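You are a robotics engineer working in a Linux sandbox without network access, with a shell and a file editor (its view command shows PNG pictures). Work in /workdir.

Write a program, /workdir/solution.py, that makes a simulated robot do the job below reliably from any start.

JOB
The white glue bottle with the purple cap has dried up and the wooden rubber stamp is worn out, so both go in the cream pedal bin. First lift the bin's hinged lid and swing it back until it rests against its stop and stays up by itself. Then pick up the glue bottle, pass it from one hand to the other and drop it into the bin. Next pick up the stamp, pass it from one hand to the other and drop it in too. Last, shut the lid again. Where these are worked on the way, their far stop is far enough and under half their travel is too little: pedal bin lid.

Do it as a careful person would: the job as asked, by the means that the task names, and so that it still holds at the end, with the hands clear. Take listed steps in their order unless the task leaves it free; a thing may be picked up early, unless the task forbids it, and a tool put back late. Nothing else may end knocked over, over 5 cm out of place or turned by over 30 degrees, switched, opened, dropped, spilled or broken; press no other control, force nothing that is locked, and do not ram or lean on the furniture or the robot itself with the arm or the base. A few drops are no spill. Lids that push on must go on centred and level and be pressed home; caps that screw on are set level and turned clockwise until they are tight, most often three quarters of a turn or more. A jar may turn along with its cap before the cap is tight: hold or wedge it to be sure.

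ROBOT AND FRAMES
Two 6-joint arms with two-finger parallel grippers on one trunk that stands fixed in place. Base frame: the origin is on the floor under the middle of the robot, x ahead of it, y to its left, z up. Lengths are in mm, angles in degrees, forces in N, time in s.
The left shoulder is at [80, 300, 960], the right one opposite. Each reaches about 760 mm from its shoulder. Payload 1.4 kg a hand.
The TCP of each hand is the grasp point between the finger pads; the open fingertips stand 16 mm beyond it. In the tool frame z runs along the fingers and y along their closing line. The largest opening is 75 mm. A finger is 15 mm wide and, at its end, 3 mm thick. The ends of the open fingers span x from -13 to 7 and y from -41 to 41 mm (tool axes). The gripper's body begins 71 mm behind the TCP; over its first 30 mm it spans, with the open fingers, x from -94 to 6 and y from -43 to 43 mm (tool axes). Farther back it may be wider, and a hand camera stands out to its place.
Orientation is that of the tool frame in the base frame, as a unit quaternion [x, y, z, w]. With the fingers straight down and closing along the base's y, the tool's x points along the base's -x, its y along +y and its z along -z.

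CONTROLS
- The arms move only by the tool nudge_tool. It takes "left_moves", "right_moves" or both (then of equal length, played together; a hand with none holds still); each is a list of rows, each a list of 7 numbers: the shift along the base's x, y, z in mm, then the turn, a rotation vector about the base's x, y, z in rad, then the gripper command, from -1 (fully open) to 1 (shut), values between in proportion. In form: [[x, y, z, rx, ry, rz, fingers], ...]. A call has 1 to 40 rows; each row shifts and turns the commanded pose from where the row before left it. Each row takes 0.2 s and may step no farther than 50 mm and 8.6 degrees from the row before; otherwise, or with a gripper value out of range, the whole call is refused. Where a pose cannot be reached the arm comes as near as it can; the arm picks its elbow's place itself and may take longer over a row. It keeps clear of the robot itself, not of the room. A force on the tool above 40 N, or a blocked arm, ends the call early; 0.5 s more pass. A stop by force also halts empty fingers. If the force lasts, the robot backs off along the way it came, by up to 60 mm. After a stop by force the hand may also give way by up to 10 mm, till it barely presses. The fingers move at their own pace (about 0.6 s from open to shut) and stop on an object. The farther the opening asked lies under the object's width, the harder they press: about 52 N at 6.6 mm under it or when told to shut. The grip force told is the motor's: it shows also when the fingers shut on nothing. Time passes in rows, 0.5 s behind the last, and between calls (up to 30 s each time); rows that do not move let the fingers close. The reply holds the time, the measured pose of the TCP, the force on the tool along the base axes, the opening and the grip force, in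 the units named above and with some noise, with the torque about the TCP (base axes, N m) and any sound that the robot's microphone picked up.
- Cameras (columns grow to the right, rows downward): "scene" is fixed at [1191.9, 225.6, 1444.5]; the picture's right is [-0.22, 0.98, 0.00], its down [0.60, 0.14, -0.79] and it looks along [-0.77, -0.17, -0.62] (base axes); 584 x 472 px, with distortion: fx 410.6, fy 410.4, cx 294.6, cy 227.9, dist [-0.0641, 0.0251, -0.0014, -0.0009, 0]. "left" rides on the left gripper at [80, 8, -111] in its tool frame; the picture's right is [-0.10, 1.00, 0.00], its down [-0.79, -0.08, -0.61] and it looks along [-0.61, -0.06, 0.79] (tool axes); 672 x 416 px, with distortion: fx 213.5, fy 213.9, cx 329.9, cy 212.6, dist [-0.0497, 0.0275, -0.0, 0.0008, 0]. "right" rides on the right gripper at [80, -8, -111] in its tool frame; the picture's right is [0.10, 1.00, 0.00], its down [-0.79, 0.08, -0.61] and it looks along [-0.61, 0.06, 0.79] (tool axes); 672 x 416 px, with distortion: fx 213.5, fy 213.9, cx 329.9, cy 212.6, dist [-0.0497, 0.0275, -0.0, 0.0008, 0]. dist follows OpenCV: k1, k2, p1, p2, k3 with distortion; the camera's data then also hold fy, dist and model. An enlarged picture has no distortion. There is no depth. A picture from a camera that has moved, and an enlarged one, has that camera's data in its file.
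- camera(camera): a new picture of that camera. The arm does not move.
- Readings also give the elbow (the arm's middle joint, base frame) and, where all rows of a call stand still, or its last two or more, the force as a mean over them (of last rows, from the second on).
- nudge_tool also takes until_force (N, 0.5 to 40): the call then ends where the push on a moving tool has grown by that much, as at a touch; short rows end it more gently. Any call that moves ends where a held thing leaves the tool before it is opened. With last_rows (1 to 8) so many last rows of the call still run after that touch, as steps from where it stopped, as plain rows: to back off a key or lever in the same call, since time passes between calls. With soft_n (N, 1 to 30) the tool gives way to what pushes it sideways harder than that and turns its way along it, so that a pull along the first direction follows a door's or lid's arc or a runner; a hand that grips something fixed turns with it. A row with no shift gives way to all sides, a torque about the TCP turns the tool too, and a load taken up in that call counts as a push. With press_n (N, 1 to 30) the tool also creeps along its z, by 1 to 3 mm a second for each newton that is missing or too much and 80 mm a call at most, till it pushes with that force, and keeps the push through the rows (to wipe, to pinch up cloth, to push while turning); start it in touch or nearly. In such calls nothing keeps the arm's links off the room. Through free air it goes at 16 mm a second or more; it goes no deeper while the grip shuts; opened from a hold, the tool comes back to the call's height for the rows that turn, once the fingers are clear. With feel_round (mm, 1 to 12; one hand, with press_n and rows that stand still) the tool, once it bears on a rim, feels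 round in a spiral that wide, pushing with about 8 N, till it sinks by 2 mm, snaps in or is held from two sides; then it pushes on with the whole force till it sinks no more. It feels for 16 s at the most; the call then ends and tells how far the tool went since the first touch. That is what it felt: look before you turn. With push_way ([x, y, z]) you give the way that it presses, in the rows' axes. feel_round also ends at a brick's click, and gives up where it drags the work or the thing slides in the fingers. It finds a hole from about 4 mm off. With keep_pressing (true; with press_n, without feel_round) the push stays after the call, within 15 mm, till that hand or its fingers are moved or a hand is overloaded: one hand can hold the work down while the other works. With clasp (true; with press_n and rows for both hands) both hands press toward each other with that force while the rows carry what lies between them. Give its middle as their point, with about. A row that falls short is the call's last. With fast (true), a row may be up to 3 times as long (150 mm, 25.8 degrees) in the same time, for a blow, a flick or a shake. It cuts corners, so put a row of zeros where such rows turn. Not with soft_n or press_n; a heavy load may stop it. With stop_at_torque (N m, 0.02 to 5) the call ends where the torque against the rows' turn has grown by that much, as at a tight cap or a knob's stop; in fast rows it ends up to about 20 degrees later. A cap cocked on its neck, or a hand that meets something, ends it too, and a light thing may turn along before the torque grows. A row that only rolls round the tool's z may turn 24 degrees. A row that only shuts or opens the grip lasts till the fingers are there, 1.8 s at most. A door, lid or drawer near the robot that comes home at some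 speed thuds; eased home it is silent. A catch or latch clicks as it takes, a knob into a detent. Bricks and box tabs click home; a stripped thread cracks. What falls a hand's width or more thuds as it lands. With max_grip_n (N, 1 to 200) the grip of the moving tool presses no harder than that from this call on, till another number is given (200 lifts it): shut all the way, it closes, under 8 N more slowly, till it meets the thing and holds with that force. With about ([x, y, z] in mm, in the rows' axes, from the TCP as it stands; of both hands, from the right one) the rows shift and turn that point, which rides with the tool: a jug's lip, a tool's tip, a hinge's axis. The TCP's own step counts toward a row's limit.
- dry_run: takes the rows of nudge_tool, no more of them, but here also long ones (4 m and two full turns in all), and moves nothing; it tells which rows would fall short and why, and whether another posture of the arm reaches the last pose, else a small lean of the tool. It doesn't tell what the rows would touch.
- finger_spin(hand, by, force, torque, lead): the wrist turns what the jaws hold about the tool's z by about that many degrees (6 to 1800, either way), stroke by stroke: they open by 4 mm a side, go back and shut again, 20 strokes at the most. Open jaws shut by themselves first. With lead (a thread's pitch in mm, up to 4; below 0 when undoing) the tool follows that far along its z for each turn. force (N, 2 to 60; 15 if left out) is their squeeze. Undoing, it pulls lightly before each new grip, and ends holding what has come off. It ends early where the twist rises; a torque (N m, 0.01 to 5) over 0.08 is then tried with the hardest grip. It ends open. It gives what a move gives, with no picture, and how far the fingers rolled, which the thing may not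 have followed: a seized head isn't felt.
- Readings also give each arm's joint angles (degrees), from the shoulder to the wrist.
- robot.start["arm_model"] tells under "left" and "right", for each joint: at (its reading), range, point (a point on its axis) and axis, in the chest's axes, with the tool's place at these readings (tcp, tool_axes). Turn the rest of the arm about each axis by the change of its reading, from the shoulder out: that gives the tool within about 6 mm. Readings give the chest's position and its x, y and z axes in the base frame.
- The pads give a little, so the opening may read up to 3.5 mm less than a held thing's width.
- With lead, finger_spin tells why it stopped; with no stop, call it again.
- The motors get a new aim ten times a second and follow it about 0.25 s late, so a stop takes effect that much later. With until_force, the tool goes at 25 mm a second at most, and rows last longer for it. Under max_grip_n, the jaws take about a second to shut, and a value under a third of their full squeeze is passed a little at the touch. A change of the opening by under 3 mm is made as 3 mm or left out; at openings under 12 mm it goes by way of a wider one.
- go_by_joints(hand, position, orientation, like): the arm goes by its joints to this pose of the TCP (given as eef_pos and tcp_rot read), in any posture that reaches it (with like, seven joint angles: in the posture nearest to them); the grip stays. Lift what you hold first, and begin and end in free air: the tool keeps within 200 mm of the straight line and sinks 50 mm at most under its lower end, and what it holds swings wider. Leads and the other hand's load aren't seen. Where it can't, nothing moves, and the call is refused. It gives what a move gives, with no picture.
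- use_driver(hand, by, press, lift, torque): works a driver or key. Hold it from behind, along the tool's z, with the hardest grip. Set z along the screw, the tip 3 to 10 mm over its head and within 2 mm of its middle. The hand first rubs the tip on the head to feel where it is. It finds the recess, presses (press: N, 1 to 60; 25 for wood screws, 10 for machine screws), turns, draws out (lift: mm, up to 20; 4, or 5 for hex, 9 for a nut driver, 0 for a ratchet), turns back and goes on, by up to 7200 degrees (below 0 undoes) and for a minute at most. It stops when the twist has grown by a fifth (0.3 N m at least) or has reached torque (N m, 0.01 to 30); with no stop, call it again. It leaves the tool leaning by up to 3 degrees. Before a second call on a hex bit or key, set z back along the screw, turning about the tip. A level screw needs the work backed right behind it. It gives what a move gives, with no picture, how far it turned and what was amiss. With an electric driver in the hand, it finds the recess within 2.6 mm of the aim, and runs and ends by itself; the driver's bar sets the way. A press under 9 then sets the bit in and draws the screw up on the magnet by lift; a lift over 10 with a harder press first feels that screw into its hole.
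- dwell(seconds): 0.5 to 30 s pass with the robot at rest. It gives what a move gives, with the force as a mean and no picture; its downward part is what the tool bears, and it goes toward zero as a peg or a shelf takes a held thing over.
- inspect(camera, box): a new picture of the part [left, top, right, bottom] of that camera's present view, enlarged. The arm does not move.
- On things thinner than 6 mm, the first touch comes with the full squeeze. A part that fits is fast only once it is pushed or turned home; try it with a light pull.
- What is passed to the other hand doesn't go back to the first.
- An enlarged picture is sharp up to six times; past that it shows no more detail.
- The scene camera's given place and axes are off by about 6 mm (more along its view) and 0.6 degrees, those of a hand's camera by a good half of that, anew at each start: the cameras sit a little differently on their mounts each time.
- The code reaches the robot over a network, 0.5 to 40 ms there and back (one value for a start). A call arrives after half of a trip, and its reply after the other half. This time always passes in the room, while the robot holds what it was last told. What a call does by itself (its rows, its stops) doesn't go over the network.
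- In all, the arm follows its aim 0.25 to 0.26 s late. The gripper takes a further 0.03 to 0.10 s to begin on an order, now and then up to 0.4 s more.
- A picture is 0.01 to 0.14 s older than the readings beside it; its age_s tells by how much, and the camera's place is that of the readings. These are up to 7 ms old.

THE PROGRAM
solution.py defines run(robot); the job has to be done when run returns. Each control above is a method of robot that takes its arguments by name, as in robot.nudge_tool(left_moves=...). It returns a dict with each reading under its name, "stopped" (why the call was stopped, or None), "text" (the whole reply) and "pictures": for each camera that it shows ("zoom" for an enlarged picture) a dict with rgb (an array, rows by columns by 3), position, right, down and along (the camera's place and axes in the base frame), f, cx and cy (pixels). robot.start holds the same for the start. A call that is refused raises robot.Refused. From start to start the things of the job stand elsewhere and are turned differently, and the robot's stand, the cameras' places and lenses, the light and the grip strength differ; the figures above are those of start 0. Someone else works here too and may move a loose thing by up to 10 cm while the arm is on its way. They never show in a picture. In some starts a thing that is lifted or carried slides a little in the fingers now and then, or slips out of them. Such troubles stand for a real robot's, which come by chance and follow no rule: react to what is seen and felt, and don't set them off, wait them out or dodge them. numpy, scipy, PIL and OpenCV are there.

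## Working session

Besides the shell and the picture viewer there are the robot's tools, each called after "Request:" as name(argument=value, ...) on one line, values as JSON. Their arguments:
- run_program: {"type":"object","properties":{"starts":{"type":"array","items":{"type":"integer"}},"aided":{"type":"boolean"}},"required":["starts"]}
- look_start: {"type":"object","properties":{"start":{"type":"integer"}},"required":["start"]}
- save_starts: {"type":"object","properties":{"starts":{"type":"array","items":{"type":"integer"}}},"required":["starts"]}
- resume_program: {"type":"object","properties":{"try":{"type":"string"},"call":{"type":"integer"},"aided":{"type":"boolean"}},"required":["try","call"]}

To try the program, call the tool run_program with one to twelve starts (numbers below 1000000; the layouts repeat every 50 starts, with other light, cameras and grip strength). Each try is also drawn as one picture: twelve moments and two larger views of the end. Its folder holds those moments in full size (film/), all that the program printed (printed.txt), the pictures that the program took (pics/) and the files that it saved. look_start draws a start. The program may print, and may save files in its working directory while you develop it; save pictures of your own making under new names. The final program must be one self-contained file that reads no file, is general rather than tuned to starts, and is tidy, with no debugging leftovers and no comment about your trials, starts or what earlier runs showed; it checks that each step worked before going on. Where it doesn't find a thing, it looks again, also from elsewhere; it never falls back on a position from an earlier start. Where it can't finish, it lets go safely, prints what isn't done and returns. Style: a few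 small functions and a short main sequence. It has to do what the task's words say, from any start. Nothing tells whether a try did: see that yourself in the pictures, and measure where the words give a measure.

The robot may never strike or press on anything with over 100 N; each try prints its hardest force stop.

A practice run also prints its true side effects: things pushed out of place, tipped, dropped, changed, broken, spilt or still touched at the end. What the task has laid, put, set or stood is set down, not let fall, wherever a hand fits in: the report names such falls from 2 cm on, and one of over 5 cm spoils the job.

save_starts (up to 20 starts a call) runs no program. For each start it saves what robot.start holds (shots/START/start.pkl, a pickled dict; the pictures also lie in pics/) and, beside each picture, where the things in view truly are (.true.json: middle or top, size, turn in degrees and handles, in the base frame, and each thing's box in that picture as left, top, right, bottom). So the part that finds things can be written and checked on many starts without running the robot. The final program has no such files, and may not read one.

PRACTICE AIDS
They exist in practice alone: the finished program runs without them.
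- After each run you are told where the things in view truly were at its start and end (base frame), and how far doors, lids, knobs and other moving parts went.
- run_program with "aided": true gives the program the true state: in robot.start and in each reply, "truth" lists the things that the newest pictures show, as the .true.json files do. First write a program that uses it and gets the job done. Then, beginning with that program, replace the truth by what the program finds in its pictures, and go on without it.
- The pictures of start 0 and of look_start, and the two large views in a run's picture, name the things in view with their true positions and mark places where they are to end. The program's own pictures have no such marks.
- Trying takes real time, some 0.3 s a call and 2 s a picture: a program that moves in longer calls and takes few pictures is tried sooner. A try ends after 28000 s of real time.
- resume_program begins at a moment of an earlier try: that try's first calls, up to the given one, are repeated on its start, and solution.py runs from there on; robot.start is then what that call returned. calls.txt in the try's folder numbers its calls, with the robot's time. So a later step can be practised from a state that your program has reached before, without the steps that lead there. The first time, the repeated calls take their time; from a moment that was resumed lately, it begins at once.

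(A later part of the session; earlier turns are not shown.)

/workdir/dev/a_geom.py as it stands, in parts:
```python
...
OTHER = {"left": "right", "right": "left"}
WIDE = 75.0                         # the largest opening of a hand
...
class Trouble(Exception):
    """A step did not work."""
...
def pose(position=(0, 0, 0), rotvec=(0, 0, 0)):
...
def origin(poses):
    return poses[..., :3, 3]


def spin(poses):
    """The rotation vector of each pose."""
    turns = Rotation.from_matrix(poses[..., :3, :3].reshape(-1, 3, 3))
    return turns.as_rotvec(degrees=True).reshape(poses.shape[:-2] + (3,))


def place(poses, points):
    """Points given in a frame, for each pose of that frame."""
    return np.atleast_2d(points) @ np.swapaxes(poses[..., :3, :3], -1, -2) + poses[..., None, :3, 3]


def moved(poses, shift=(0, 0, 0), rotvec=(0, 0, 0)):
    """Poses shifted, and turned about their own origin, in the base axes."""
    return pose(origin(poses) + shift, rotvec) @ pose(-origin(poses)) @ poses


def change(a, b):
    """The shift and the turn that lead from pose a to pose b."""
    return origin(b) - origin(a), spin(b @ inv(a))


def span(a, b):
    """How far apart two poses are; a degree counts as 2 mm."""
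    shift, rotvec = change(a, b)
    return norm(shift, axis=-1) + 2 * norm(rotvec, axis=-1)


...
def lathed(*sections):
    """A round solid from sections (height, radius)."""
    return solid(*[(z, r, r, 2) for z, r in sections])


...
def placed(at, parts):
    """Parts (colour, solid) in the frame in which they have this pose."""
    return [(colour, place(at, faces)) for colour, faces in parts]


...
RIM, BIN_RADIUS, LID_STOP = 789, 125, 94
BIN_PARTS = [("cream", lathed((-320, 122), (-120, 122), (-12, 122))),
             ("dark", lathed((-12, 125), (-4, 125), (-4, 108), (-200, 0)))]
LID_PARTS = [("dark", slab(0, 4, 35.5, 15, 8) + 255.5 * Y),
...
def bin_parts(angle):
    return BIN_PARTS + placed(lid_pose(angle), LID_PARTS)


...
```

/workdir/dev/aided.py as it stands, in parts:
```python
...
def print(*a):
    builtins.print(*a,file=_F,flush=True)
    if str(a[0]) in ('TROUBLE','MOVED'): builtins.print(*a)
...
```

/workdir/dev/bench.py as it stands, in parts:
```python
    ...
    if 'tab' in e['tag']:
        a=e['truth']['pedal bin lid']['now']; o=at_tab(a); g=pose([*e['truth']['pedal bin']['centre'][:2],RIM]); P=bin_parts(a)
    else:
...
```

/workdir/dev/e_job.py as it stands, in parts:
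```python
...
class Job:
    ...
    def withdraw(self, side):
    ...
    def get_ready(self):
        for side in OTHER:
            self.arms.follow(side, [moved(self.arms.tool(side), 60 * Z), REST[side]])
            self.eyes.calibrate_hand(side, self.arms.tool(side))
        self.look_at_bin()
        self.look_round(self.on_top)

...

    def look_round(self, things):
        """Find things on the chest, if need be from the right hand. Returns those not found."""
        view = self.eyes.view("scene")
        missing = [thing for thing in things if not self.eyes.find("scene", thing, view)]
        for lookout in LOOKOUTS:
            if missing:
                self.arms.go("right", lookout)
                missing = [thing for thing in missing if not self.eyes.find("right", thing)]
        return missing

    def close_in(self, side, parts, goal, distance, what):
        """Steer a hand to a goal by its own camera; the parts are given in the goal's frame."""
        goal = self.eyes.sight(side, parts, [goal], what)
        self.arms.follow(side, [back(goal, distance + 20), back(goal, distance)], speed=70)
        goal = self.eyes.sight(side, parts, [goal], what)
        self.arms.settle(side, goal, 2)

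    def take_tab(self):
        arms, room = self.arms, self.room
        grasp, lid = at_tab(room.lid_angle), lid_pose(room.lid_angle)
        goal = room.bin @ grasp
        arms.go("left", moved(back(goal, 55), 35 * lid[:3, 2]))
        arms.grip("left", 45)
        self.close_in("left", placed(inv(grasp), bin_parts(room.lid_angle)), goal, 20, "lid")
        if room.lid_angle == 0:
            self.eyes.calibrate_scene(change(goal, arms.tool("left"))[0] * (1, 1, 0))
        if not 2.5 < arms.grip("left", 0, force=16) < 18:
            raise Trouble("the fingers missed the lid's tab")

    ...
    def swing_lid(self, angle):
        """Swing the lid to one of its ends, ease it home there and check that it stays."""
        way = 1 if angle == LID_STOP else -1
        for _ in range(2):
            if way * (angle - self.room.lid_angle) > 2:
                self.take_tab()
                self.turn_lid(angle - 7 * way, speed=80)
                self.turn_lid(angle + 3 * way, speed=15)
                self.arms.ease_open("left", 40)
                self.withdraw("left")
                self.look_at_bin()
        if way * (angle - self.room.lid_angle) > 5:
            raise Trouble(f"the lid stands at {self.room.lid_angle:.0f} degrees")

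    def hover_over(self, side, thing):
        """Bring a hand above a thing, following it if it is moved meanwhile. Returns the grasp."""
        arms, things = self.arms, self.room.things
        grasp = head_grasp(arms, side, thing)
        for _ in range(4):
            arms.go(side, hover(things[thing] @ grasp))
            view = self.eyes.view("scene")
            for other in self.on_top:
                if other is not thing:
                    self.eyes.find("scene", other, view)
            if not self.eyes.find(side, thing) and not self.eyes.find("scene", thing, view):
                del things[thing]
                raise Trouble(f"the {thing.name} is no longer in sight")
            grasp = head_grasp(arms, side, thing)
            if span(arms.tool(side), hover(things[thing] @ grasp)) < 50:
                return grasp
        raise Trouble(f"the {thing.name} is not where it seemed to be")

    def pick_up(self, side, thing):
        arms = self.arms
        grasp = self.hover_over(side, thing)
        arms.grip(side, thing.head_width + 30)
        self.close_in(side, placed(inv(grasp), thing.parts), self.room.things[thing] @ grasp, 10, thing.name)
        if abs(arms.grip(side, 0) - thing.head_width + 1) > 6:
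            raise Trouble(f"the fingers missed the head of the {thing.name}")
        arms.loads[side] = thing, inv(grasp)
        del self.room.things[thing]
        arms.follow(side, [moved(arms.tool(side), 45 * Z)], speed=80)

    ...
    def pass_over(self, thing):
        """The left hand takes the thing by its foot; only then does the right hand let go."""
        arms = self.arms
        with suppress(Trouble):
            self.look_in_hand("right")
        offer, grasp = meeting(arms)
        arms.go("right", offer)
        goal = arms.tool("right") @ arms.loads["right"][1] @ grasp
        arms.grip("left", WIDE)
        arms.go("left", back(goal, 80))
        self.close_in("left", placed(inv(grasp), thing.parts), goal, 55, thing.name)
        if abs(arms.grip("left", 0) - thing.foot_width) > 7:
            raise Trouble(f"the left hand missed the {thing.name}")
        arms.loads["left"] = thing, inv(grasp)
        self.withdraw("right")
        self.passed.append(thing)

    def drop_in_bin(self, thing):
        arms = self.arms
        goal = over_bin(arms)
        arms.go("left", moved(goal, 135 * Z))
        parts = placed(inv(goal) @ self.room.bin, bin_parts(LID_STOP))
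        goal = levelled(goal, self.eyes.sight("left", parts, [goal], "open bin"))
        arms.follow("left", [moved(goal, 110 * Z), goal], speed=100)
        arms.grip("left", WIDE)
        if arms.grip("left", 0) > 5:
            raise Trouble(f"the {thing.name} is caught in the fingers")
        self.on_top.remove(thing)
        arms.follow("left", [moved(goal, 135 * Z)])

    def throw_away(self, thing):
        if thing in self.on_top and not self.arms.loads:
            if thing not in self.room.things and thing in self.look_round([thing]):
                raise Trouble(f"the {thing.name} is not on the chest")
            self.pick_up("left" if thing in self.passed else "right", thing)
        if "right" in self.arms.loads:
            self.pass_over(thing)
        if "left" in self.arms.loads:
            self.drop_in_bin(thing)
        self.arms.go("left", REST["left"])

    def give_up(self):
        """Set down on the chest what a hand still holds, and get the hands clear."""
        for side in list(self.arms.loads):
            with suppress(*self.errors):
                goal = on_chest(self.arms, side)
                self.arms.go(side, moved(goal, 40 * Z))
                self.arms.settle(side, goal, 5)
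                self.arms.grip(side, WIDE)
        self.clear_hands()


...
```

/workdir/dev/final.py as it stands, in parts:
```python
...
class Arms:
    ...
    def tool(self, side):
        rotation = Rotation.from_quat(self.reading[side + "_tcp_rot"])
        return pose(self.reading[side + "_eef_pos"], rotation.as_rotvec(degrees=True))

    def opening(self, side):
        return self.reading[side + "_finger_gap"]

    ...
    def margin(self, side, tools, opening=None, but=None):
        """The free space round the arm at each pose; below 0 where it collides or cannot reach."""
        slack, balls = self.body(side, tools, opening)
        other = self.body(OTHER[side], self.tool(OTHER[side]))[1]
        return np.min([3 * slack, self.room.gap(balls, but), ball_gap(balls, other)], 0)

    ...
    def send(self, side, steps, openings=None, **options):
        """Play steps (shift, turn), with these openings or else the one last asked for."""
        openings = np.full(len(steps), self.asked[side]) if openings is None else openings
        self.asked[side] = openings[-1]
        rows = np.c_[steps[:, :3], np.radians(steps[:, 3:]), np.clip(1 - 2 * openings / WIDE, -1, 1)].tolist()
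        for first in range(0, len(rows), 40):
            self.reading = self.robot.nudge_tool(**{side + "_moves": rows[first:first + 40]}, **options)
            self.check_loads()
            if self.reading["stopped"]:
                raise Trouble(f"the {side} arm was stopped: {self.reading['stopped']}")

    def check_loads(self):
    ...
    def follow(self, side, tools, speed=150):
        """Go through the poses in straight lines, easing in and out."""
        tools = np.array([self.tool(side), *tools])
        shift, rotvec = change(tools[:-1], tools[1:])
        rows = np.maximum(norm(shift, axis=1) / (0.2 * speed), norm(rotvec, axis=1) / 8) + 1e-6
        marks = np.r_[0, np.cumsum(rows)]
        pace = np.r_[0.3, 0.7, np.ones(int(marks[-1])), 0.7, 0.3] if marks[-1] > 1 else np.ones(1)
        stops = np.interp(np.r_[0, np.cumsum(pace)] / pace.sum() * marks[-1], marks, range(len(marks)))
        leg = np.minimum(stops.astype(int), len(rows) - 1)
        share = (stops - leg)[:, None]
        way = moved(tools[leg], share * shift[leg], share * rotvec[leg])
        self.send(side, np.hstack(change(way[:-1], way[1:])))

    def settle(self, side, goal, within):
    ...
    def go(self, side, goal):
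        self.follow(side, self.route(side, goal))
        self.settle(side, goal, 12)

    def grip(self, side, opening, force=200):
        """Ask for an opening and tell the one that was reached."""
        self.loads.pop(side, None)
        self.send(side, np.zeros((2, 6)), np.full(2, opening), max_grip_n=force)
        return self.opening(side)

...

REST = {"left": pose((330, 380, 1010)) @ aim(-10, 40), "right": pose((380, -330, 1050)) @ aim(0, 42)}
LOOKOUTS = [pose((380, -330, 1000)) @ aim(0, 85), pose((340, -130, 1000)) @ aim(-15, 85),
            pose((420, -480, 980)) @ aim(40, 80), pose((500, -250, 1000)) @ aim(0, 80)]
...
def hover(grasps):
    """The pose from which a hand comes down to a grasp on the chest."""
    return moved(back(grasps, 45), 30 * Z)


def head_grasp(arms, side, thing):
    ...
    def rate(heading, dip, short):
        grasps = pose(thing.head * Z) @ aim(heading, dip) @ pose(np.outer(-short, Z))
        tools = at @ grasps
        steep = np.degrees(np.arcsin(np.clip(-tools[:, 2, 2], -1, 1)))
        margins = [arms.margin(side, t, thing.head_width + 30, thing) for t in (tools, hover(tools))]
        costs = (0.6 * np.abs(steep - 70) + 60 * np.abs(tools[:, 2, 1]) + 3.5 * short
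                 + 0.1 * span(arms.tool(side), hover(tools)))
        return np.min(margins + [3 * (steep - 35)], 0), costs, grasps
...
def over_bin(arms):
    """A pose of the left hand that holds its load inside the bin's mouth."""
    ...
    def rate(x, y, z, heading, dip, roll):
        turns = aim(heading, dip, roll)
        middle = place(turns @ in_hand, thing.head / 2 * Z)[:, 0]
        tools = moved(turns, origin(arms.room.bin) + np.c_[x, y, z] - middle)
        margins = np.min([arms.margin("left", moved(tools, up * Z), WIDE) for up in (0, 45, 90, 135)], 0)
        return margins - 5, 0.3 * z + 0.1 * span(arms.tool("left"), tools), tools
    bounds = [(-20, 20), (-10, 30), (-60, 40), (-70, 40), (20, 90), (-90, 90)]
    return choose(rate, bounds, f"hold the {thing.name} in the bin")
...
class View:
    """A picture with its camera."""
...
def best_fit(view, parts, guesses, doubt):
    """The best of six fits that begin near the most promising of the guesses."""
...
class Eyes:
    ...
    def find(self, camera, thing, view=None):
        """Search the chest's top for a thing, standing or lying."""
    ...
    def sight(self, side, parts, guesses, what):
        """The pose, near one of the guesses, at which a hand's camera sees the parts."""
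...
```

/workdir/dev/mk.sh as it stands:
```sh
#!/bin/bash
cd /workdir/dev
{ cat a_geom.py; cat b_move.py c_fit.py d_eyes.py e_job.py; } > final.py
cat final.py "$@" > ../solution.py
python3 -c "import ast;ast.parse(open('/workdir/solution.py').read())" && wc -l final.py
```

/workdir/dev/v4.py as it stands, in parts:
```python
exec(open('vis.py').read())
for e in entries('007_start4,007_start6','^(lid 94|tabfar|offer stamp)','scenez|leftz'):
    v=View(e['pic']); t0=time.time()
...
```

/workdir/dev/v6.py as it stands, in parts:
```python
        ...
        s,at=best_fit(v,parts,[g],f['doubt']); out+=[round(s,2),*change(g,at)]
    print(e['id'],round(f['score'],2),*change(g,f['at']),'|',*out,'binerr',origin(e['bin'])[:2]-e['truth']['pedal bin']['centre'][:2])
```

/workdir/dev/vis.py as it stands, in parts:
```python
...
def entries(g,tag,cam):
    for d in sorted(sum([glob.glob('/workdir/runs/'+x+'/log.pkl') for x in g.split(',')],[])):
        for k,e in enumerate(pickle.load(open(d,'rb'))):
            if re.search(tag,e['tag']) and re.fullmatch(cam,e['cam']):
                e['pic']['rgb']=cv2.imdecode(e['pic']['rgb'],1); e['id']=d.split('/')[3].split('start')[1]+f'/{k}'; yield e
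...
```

View /workdir/view/a.png

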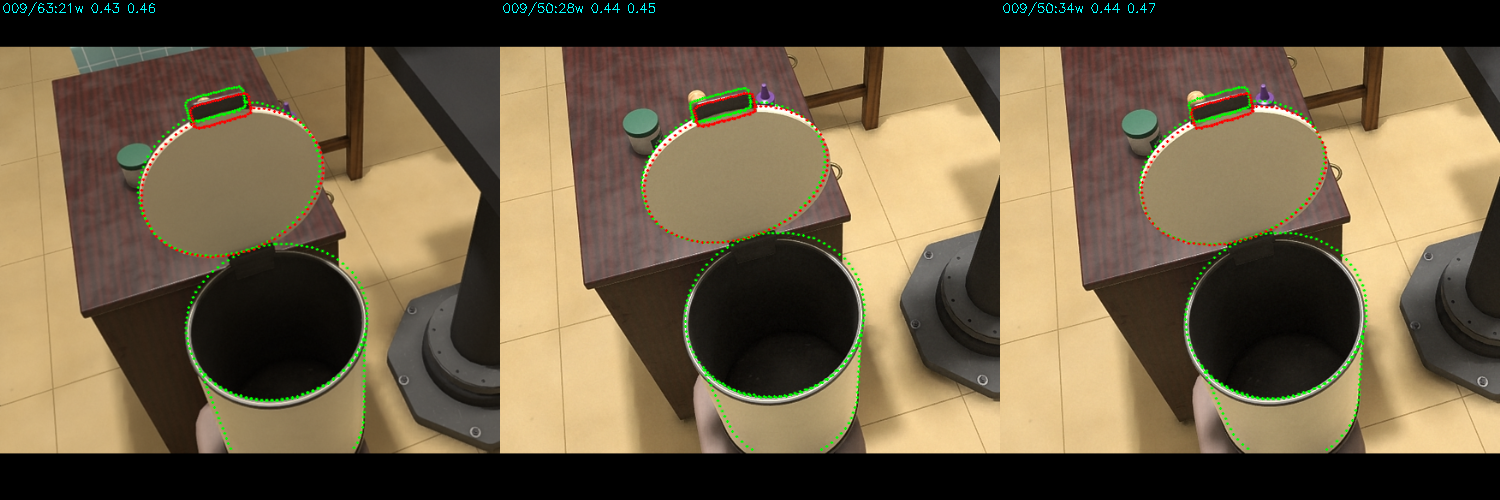

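```bash
cd /workdir/dev && cat > v7.py <<'E'
exec(open('vis.py').read())
body=BIN_PARTS[0]
V={'old':list(BIN_PARTS)}
for r in (112,115,118):
    V[f'r{r}']=[body,("steel", lathed((-12, 125), (-4, 125), (-4, r))),("dark",lathed((-4,r),(-200,0)))]
R={}
for e in entries('009*','find_bin|close_in left lid|drop_in_bin','scenez|leftz'):
    if not e['fits']: continue
    f=e['fits'][0]; v=View(e['pic'],e['err']*(e['cam']!='scenez')); g=f['guesses'][0]; T=e['truth']; ang=94*(T['pedal bin lid']['now']>45)
    if e['cam']=='scenez': g=moved(g,-v.pose[:3,:3]@e['err'])
    # frame of the parts
    A=f['parts'][0][1].reshape(-1,3); B=body[1].reshape(-1,3); M=np.linalg.lstsq(np.c_[B,np.ones(len(B))],np.c_[A,np.ones(len(A))],rcond=None)[0].T
    kind=e['cam']+str(ang)+('drop' if e['tag'].endswith(('bottle','stamp')) else '')
    line=[]
    for k,P in V.items():
        BIN_PARTS=P; parts=placed(M,P if 'drop' in kind else bin_parts(ang))
        s,at=best_fit(v,parts,[g],f['doubt']); R.setdefault((kind,k),[]).append(s)
        if e['cam']=='scenez': line+=[k,round(s,2),origin(at)[:2]-T['pedal bin']['centre'][:2],round((spin(at)[2]-T['pedal bin']['yaw']+90)%180-90,1)]
        elif 'drop' not in kind: line+=[k,round(s,2),change(f['at'],at)[0]]
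    if line: print(e['id'],ang,*line)
for k,x in sorted(R.items()): print(k,round(np.mean(x),3),round(min(x),2))
E
OMP_NUM_THREADS=1 python3 v7.py
```

```text
50/5 0 old 0.7 [-8.3 -2.9] -0.4 r112 0.7 [-8.3 -2.4] -0.6 r115 0.7 [-8.2 -2.7] -0.7 r118 0.7 [-8.2 -2.5] -0.7
50/28 94 old 0.45 [-13.4 -15.6] 2.6 r112 0.47 [-8.9 -5.7] 0.0 r115 0.52 [-10.2  -6.2] 0.4 r118 0.63 [-8.8 -4.8] 0.1
50/34 94 old 0.45 [-14.5 -15.5] 4.1 r112 0.46 [-13.1  -8.8] 2.6 r115 0.51 [-12.0  -5.0] 2.0 r118 0.62 [-11.4  -5.0] 2.3
50/56 94 old 0.43 [-14.7  -8.3] 3.9 r112 0.44 [-10.6  -6.6] 1.7 r115 0.48 [-10.5  -6.3] 1.0 r118 0.56 [-9.1 -5.0] 2.0
50/60 94 old 0.49 [-7.9 -3.0] -0.2 r112 0.46 [-7.9 -3.1] -0.0 r115 0.5 [-7.4 -1.2] -0.4 r118 0.59 [-7.8 -2.8] -0.1
50/84 0 old 0.7 [-8.7 -2.2] -0.6 r112 0.68 [-8.7 -2.3] -0.4 r115 0.7 [-8.7 -2.4] -0.5 r118 0.69 [-8.8 -2.4] -0.4
51/5 0 old 0.73 [-1.6 15.1] -0.9 r112 0.68 [-1.3 15.1] -0.6 r115 0.69 [-1.7 15.0] -0.3 r118 0.68 [-2.1 14.9] 0.0
51/15 94 old 0.57 [-0.1 14.2] 0.3 r112 0.49 [ 0.1 14.3] 0.4 r115 0.53 [ 1.1 14.9] 0.2 r118 0.62 [ 1.1 14.8] 0.3
51/57 0 old 0.74 [-2.9 14.5] -0.6 r112 0.68 [-2.5 14.8] -0.6 r115 0.68 [-2.9 14.6] -0.6 r118 0.69 [-2.6 14.7] -0.6
52/5 0 old 0.7 [  6.1 -11.7] 0.4 r112 0.7 [  6.1 -11.6] 0.7 r115 0.7 [  6.2 -11.2] 0.4 r118 0.7 [  6.2 -11.3] 0.6
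52/15 94 old 0.49 [  5.9 -11.9] 2.1 r112 0.45 [  4.6 -11.9] 2.4 r115 0.53 [ 6.4 -9.9] 1.8 r118 0.62 [  4.6 -13.5] 2.2
52/57 0 old 0.7 [  6.0 -11.0] 0.5 r112 0.68 [  6.2 -10.5] 0.5 r115 0.69 [  5.9 -11.5] 0.8 r118 0.69 [  5.9 -11.4] 0.7
55/5 0 old 0.74 [-9.4 -3.0] -0.0 r112 0.69 [-10.4  -3.2] 0.1 r115 0.69 [-9.7 -2.9] 0.0 r118 0.7 [-10.4  -3.3] 0.3
55/15 94 old 0.49 [-12.1  -7.1] -0.5 r112 0.46 [-12.8  -7.1] -0.4 r115 0.5 [-7.4 -3.2] 0.0 r118 0.59 [-8.9 -4.4] -0.4
55/55 0 old 0.74 [-9.5 -3.2] -0.5 r112 0.7 [-9.1 -3.1] -0.7 r115 0.7 [-8.8 -3.1] -0.6 r118 0.7 [-9.1 -3.2] -0.3
56/5 0 old 0.71 [-2.1  7.8] -0.1 r112 0.71 [-2.2  7.7] -0.1 r115 0.7 [-2.1  7.6] -0.3 r118 0.7 [-2.4  7.4] 0.1
56/15 94 old 0.56 [-1.3  6.9] -0.2 r112 0.5 [-1.4  6.6] -0.3 r115 0.54 [-0.6  7.2] -0.2 r118 0.62 [-1.0  7.0] -0.4
56/57 0 old 0.7 [-2.5  7.3] 0.4 r112 0.7 [-2.5  7.4] 0.6 r115 0.71 [-2.5  7.5] 0.3 r118 0.71 [-2.6  7.6] 0.4
63/5 0 old 0.7 [ 5.2 -3.1] 0.3 r112 0.72 [ 5.2 -2.6] 0.2 r115 0.71 [ 5.1 -3.3] 0.2 r118 0.72 [ 5.2 -2.9] 0.1
63/15 94 old 0.44 [ -0.2 -17.2] 2.7 r112 0.45 [ 4.9 -5.6] 0.1 r115 0.55 [ 5.3 -2.1] 0.6 r118 0.62 [ 5.1 -5.3] 0.0
63/21 94 old 0.44 [ -1.4 -17.1] 3.7 r112 0.46 [ 4.2 -6.0] 1.0 r115 0.55 [ 4.4 -2.9] 0.7 r118 0.62 [ 4.1 -5.5] 1.2
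63/67 0 old 0.71 [ 5.6 -2.7] 0.1 r112 0.71 [ 5.5 -3.5] 0.2 r115 0.71 [ 5.5 -3.4] 0.2 r118 0.71 [ 5.6 -3.1] 0.2
('leftz94drop', 'old') 0.652 0.57
('leftz94drop', 'r112') 0.487 0.37
('leftz94drop', 'r115') 0.52 0.43
('leftz94drop', 'r118') 0.61 0.52
('scenez0', 'old') 0.715 0.7
('scenez0', 'r112') 0.697 0.68
('scenez0', 'r115') 0.697 0.68
('scenez0', 'r118') 0.699 0.68
('scenez94', 'old') 0.481 0.43
('scenez94', 'r112') 0.465 0.44
('scenez94', 'r115') 0.521 0.48
('scenez94', 'r118') 0.61 0.56
```

```bash
cd /workdir/dev && sed -i 's/for r in (112,115,118)/for r in (118,119.5,121)/; s/close_in left lid/close_in.*lid/' v7.py && OMP_NUM_THREADS=1 python3 v7.py | grep -v "^[0-9/]* 0 old 0.7"
```

```text
50/24 0 old 0.68 [ 0.1  0.0 -0.2] r118 0.64 [ 0.9 -0.0 -0.2] r119.5 0.64 [ 0.2 -0.0  0.0] r121 0.64 [ 1.4 -0.2 -0.5]
50/26 0 old 0.67 [-3.8 -0.0  0.7] r118 0.63 [ 0.5 -0.5 -0.1] r119.5 0.63 [ 2.1 -0.6 -0.6] r121 0.63 [ 1.7 -0.7 -0.6]
50/28 94 old 0.45 [-13.1 -16.6] 2.4 r118 0.63 [-8.8 -4.6] 0.5 r119.5 0.64 [-8.7 -4.8] 0.1 r121 0.63 [-8.8 -9.5] -0.4
50/30 94 old 0.63 [ 2.1 10.2 -0.5] r118 0.63 [-0.0  9.7  0.0] r119.5 0.63 [ 0.5  9.9 -0.0] r121 0.64 [-1.2  9.4  0.2]
50/32 94 old 0.67 [1.0 9.5 0.2] r118 0.67 [1.6 9.6 0.4] r119.5 0.67 [0.5 9.5 0.4] r121 0.67 [2.6 9.7 0.3]
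50/34 94 old 0.44 [-11.8 -18.3] 3.3 r118 0.62 [-11.4  -5.3] 2.1 r119.5 0.63 [-12.2  -7.8] 2.2 r121 0.63 [-11.9  -9.2] 2.2
50/56 94 old 0.43 [-15.2  -9.3] 4.1 r118 0.56 [-8.9 -5.5] 2.9 r119.5 0.57 [-9.7 -7.5] 2.9 r121 0.57 [-9.6 -8.3] 1.2
50/60 94 old 0.49 [-7.9 -3.3] 0.0 r118 0.59 [-7.8 -3.1] -0.3 r119.5 0.6 [-7.8 -3.2] -0.3 r121 0.58 [-8.1 -5.4] -0.6
50/80 94 old 0.66 [ 2.4  3.2 -0.9] r118 0.66 [ 0.7  2.8 -0.0] r119.5 0.66 [-1.6  2.3  0.3] r121 0.66 [-0.7  2.4 -0.0]
50/82 94 old 0.68 [-0.9  2.6 -0.0] r118 0.68 [ 2.1  3.0 -0.2] r119.5 0.68 [-2.0  2.7  0.4] r121 0.68 [0.6 2.8 0.0]
50/84 0 old 0.69 [-8.7 -2.4] -0.5 r118 0.69 [-8.7 -2.2] -0.5 r119.5 0.69 [-8.8 -2.7] -0.5 r121 0.7 [-8.8 -2.4] -0.5
51/11 0 old 0.67 [-1.0 -0.2  0.2] r118 0.6 [-0.5 -0.2  0.1] r119.5 0.6 [-0.8 -0.2  0.2] r121 0.6 [-2.4 -0.0  0.7]
51/13 0 old 0.66 [ 5.4 -0.7 -0.9] r118 0.61 [ 2.4 -0.6 -0.6] r119.5 0.61 [-0.9  0.1  0.1] r121 0.61 [ 3.8 -0.6 -0.7]
51/15 94 old 0.56 [-0.0 14.1] 0.2 r118 0.62 [ 1.3 14.8] 0.3 r119.5 0.62 [-0.7 14.0] 0.0 r121 0.59 [-2.7 13.1] -0.2
51/53 94 old 0.64 [-0.6  0.7  0.1] r118 0.64 [-12.0  -0.6   1.5] r119.5 0.65 [ 0.8  0.8 -0.1] r121 0.64 [ 1.2  0.9 -0.3]
51/55 94 old 0.68 [ 0.7  0.7 -0.0] r118 0.68 [-0.3  0.7  0.1] r119.5 0.67 [0.0 0.8 0.2] r121 0.68 [ 0.8  0.8 -0.0]
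52/11 0 old 0.69 [-0.5  0.2  0.2] r118 0.64 [-0.9  0.1  0.4] r119.5 0.64 [-2.1  0.3  1.0] r121 0.64 [-1.9  0.2  1.0]
52/13 0 old 0.66 [ 1.1 -0.2 -0.4] r118 0.62 [ 0.9 -0.2 -0.4] r119.5 0.62 [ 0.3 -0.0 -0.2] r121 0.62 [-0.2 -0.0 -0.1]
52/15 94 old 0.5 [  6.1 -11.8] 2.0 r118 0.62 [  4.6 -13.2] 2.4 r119.5 0.63 [  4.7 -13.5] 2.3 r121 0.6 [  4.7 -14.5] 1.7
52/53 94 old 0.65 [ 0.9  9.3 -0.2] r118 0.65 [-6.1  8.0  2.0] r119.5 0.64 [ 0.8  9.3 -0.2] r121 0.65 [ 1.9  9.5 -0.4]
52/55 94 old 0.68 [-3.5  9.1  1.3] r118 0.68 [-1.8  9.1  0.7] r119.5 0.68 [-1.8  9.0  0.7] r121 0.68 [-3.0  8.9  0.6]
52/57 0 old 0.69 [  6.2 -10.3] 0.3 r118 0.69 [  5.9 -11.5] 0.8 r119.5 0.69 [  5.8 -11.2] 0.6 r121 0.69 [  5.8 -11.4] 0.8
55/15 94 old 0.49 [-12.7  -7.3] -0.5 r118 0.61 [-8.6 -4.0] 0.0 r119.5 0.59 [-13.4  -7.2] -0.8 r121 0.58 [-13.4  -6.2] -0.7
55/51 94 old 0.65 [ 3.8  2.8 -0.3] r118 0.65 [ 2.4  2.7 -0.2] r119.5 0.64 [-1.1  2.2  0.2] r121 0.65 [ 2.5  2.6 -0.3]
55/53 94 old 0.68 [-1.7  2.6  0.9] r118 0.69 [1.0 2.4 0.1] r119.5 0.7 [ 3.5  2.4 -0.3] r121 0.67 [2.1 2.5 0.5]
56/11 0 old 0.69 [ 0.3 -0.2 -0.2] r118 0.63 [ 0.4 -0.2 -0.3] r119.5 0.62 [ 1.0 -0.4 -0.5] r121 0.63 [ 0.2 -0.1 -0.1]
56/13 0 old 0.68 [ 0.5 -0.0  0.2] r118 0.63 [ 3.5 -0.6 -1.0] r119.5 0.63 [-2.2 -0.0  0.6] r121 0.63 [-2.0 -0.1  0.6]
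56/15 94 old 0.56 [-1.6  6.5] -0.5 r118 0.62 [-1.1  7.0] -0.3 r119.5 0.63 [-1.5  6.5] -0.4 r121 0.6 [-2.5  5.9] -1.0
56/53 94 old 0.65 [ 3.6  2.5 -0.7] r118 0.65 [-2.0  1.4  0.6] r119.5 0.65 [-1.0  1.6  0.2] r121 0.65 [ 1.8  2.1 -0.2]
56/55 94 old 0.66 [-4.5  1.6  0.9] r118 0.67 [-4.3  2.0  0.9] r119.5 0.67 [3.7 1.0 0.8] r121 0.67 [-0.5  1.7 -0.0]
63/13 0 old 0.69 [ 2.6 -0.2 -0.3] r118 0.65 [-0.0 -0.2  0.2] r119.5 0.64 [ 1.5 -0.3 -0.1] r121 0.64 [ 1.5 -0.4 -0.2]
63/15 94 old 0.44 [ -0.1 -14.7] 3.1 r118 0.62 [ 4.9 -5.2] 0.3 r119.5 0.62 [ 4.7 -5.1] 0.4 r121 0.62 [ 4.6 -6.5] 0.0
63/17 94 old 0.66 [-3.3 14.6  0.7] r118 0.67 [-9.8 13.5  2.3] r119.5 0.66 [-10.8  13.4   2.9] r121 0.66 [-11.7  13.2   3.1]
63/19 94 old 0.69 [ 1.4 15.1  0.3] r118 0.67 [-2.6 15.4  0.6] r119.5 0.68 [ 1.6 15.3  0.5] r121 0.67 [ 0.2 15.5 -0.1]
63/21 94 old 0.44 [ -1.3 -18.5] 3.4 r118 0.62 [ 3.9 -5.1] 1.3 r119.5 0.62 [ 4.3 -6.1] 0.9 r121 0.62 [ 3.6 -6.9] 1.0
63/63 94 old 0.66 [-4.5 14.2  0.9] r118 0.66 [ 1.1 15.0 -0.7] r119.5 0.65 [ 4.3 15.7 -1.1] r121 0.66 [-4.3 14.2  0.9]
63/65 94 old 0.67 [ 0.8 15.0  0.3] r118 0.67 [-2.7 15.1  0.4] r119.5 0.68 [-1.0 15.1  0.3] r121 0.68 [-0.2 15.1  0.2]
('leftz0', 'old') 0.685 0.66
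('leftz0', 'r118') 0.633 0.6
('leftz0', 'r119.5') 0.631 0.6
('leftz0', 'r121') 0.633 0.6
('leftz94', 'old') 0.664 0.63
('leftz94', 'r118') 0.664 0.63
('leftz94', 'r119.5') 0.663 0.63
('leftz94', 'r121') 0.662 0.64
('leftz94drop', 'old') 0.638 0.45
('leftz94drop', 'r118') 0.61 0.51
('leftz94drop', 'r119.5') 0.632 0.55
('leftz94drop', 'r121') 0.639 0.58
('scenez0', 'old') 0.714 0.69
('scenez0', 'r118') 0.697 0.68
('scenez0', 'r119.5') 0.699 0.68
('scenez0', 'r121') 0.699 0.69
('scenez94', 'old') 0.48 0.43
('scenez94', 'r118') 0.611 0.56
('scenez94', 'r119.5') 0.615 0.57
('scenez94', 'r121') 0.602 0.57
```

```bash
cd /workdir/dev && cp final.py old/final_009.py && python3 - <<'E'
import re
def sub(f,a,b):
    s=open(f).read(); assert s.count(a)==1,(f,a,s.count(a)); open(f,'w').write(s.replace(a,b))
sub('a_geom.py','''             ("dark", lathed((-12, 125), (-4, 125), (-4, 108), (-200, 0)))]''','''             ("steel", lathed((-12, 125), (-4, 125), (-4, 118))),
             ("dark", lathed((-4, 118), (-200, 0)))]''')
sub('b_move.py','''        """Play steps (shift, turn), with these openings or else the one last asked for."""
''','''        """Play steps (shift, turn), with these openings or else the one last asked for.

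        Returns False where they were cut short for a slip although the fingers still hold on.
        """
''')
sub('b_move.py','''            if self.reading["stopped"]:
                raise Trouble(f"the {side} arm was stopped: {self.reading['stopped']}")
''','''            if stopped := self.reading["stopped"]:
                if "left the tool" in stopped and self.opening(side) > 2.5:
                    return False
                raise Trouble(f"the {side} arm was stopped: {stopped}")
        return True
''')
sub('b_move.py','''        self.send(side, np.hstack(change(way[:-1], way[1:])))
''','''        if not self.send(side, np.hstack(change(way[:-1], way[1:]))):
            self.follow(side, way[span(way, self.tool(side)).argmin():], speed)
''')
sub('b_move.py','''        return margins - 5, 0.3 * z + 0.1 * span(arms.tool("left"), tools), tools
''','''        costs = 0.3 * z + 30 * np.abs(tools[:, 2, 1]) + 0.1 * span(arms.tool("left"), tools)
        return margins - 5, costs, tools
''')
sub('b_move.py','''        margins = [arms.margin(side, t, thing.head_width + 30, thing) for t in (tools, hover(tools))]
''','''        margins = [arms.margin(side, stage, thing.head_width + 30, thing)
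                   for stage in (hover(tools), tools, moved(tools, LIFT * Z))]
''')
sub('b_move.py','''REST = {''','''LIFT = 45                           # how far a thing is lifted straight off the chest
REST = {''')
s=open('e_job.py').read()
a=s.index('    def look_round'); b=s.index('    def close_in')
s=s[:a]+'''    def glance(self):
        """Bring the places of the things on the chest up to date, as far as the scene shows them."""
        view = self.eyes.view("scene")
        for thing in self.on_top:
            self.eyes.find("scene", thing, view)

    def look_round(self):
        """Find the things on the chest, those of unknown place also from the right hand."""
        self.glance()
        for lookout in LOOKOUTS:
            with suppress(Trouble):
                for thing in self.on_top:
                    if thing not in self.room.things:
                        self.arms.go("right", lookout)
                        self.eyes.find("right", thing)

'''+s[b:]
open('e_job.py','w').write(s)
sub('e_job.py','self.look_round(self.on_top)','self.look_round()')
sub('e_job.py','[0] * (1, 1, 0))\n        if not 2.5','[0] * (0.3, 1, 0))\n        if not 2.5')
sub('e_job.py','lid_angle) > 5:','lid_angle) > 10:')
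sub('e_job.py','lid_angle) > 2:','lid_angle) > 3:')
sub('e_job.py','''            view = self.eyes.view("scene")
            for other in self.on_top:
                if other is not thing:
                    self.eyes.find("scene", other, view)
            if not self.eyes.find(side, thing) and not self.eyes.find("scene", thing, view):
                del things[thing]
''','''            del things[thing]
            self.glance()
            self.eyes.find(side, thing)
            if thing not in things:
''')
sub('e_job.py','45 * Z)], speed=80)','LIFT * Z)], speed=80)')
sub('e_job.py','''        self.withdraw("right")
        self.passed.append(thing)
''','''        arms.grip("right", 55)
        self.passed.append(thing)
        self.withdraw("right")
''')
s=open('e_job.py').read()
a=s.index('    def drop_in_bin'); b=s.index('    def give_up')
s=s[:a]+'''    def drop_in_bin(self, thing):
        """The thing counts as in the bin once the fingers are felt to be empty over its mouth."""
        arms, room = self.arms, self.room
        goal, in_hand = over_bin(arms), arms.loads["left"][1]
        try:
            arms.go("left", moved(goal, 135 * Z))
            seen = self.eyes.sight("left", placed(inv(goal) @ room.bin, BIN_PARTS), [goal], "open bin")
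            goal = moved(goal, change(goal, seen)[0] * (1, 1, 0))
            arms.follow("left", [moved(goal, 110 * Z), goal], speed=100)
            arms.grip("left", WIDE)
            if arms.grip("left", 0) > 6:
                arms.loads["left"] = thing, in_hand
                raise Trouble(f"the {thing.name} is caught in the fingers")
        finally:
            middle = place(inv(room.bin) @ arms.tool("left") @ in_hand, thing.head / 2 * Z)[0]
            if not arms.loads and norm(middle[:2]) < BIN_RADIUS:
                self.on_top.remove(thing)
        arms.follow("left", [moved(goal, 135 * Z)])

    def throw_away(self, thing):
        if thing in self.on_top and not self.arms.loads:
            self.look_round()
            if thing not in self.room.things:
                raise Trouble(f"the {thing.name} is not on the chest")
            side = "left" if thing in self.passed else "right"
            self.arms.go(OTHER[side], REST[OTHER[side]])
            self.pick_up(side, thing)
        if "right" in self.arms.loads:
            self.pass_over(thing)
        if "left" in self.arms.loads:
            self.drop_in_bin(thing)
        self.arms.go("left", REST["left"])

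'''+s[b:]
open('e_job.py','w').write(s)
E
./mk.sh spy.py
```

```text
983 final.py
```

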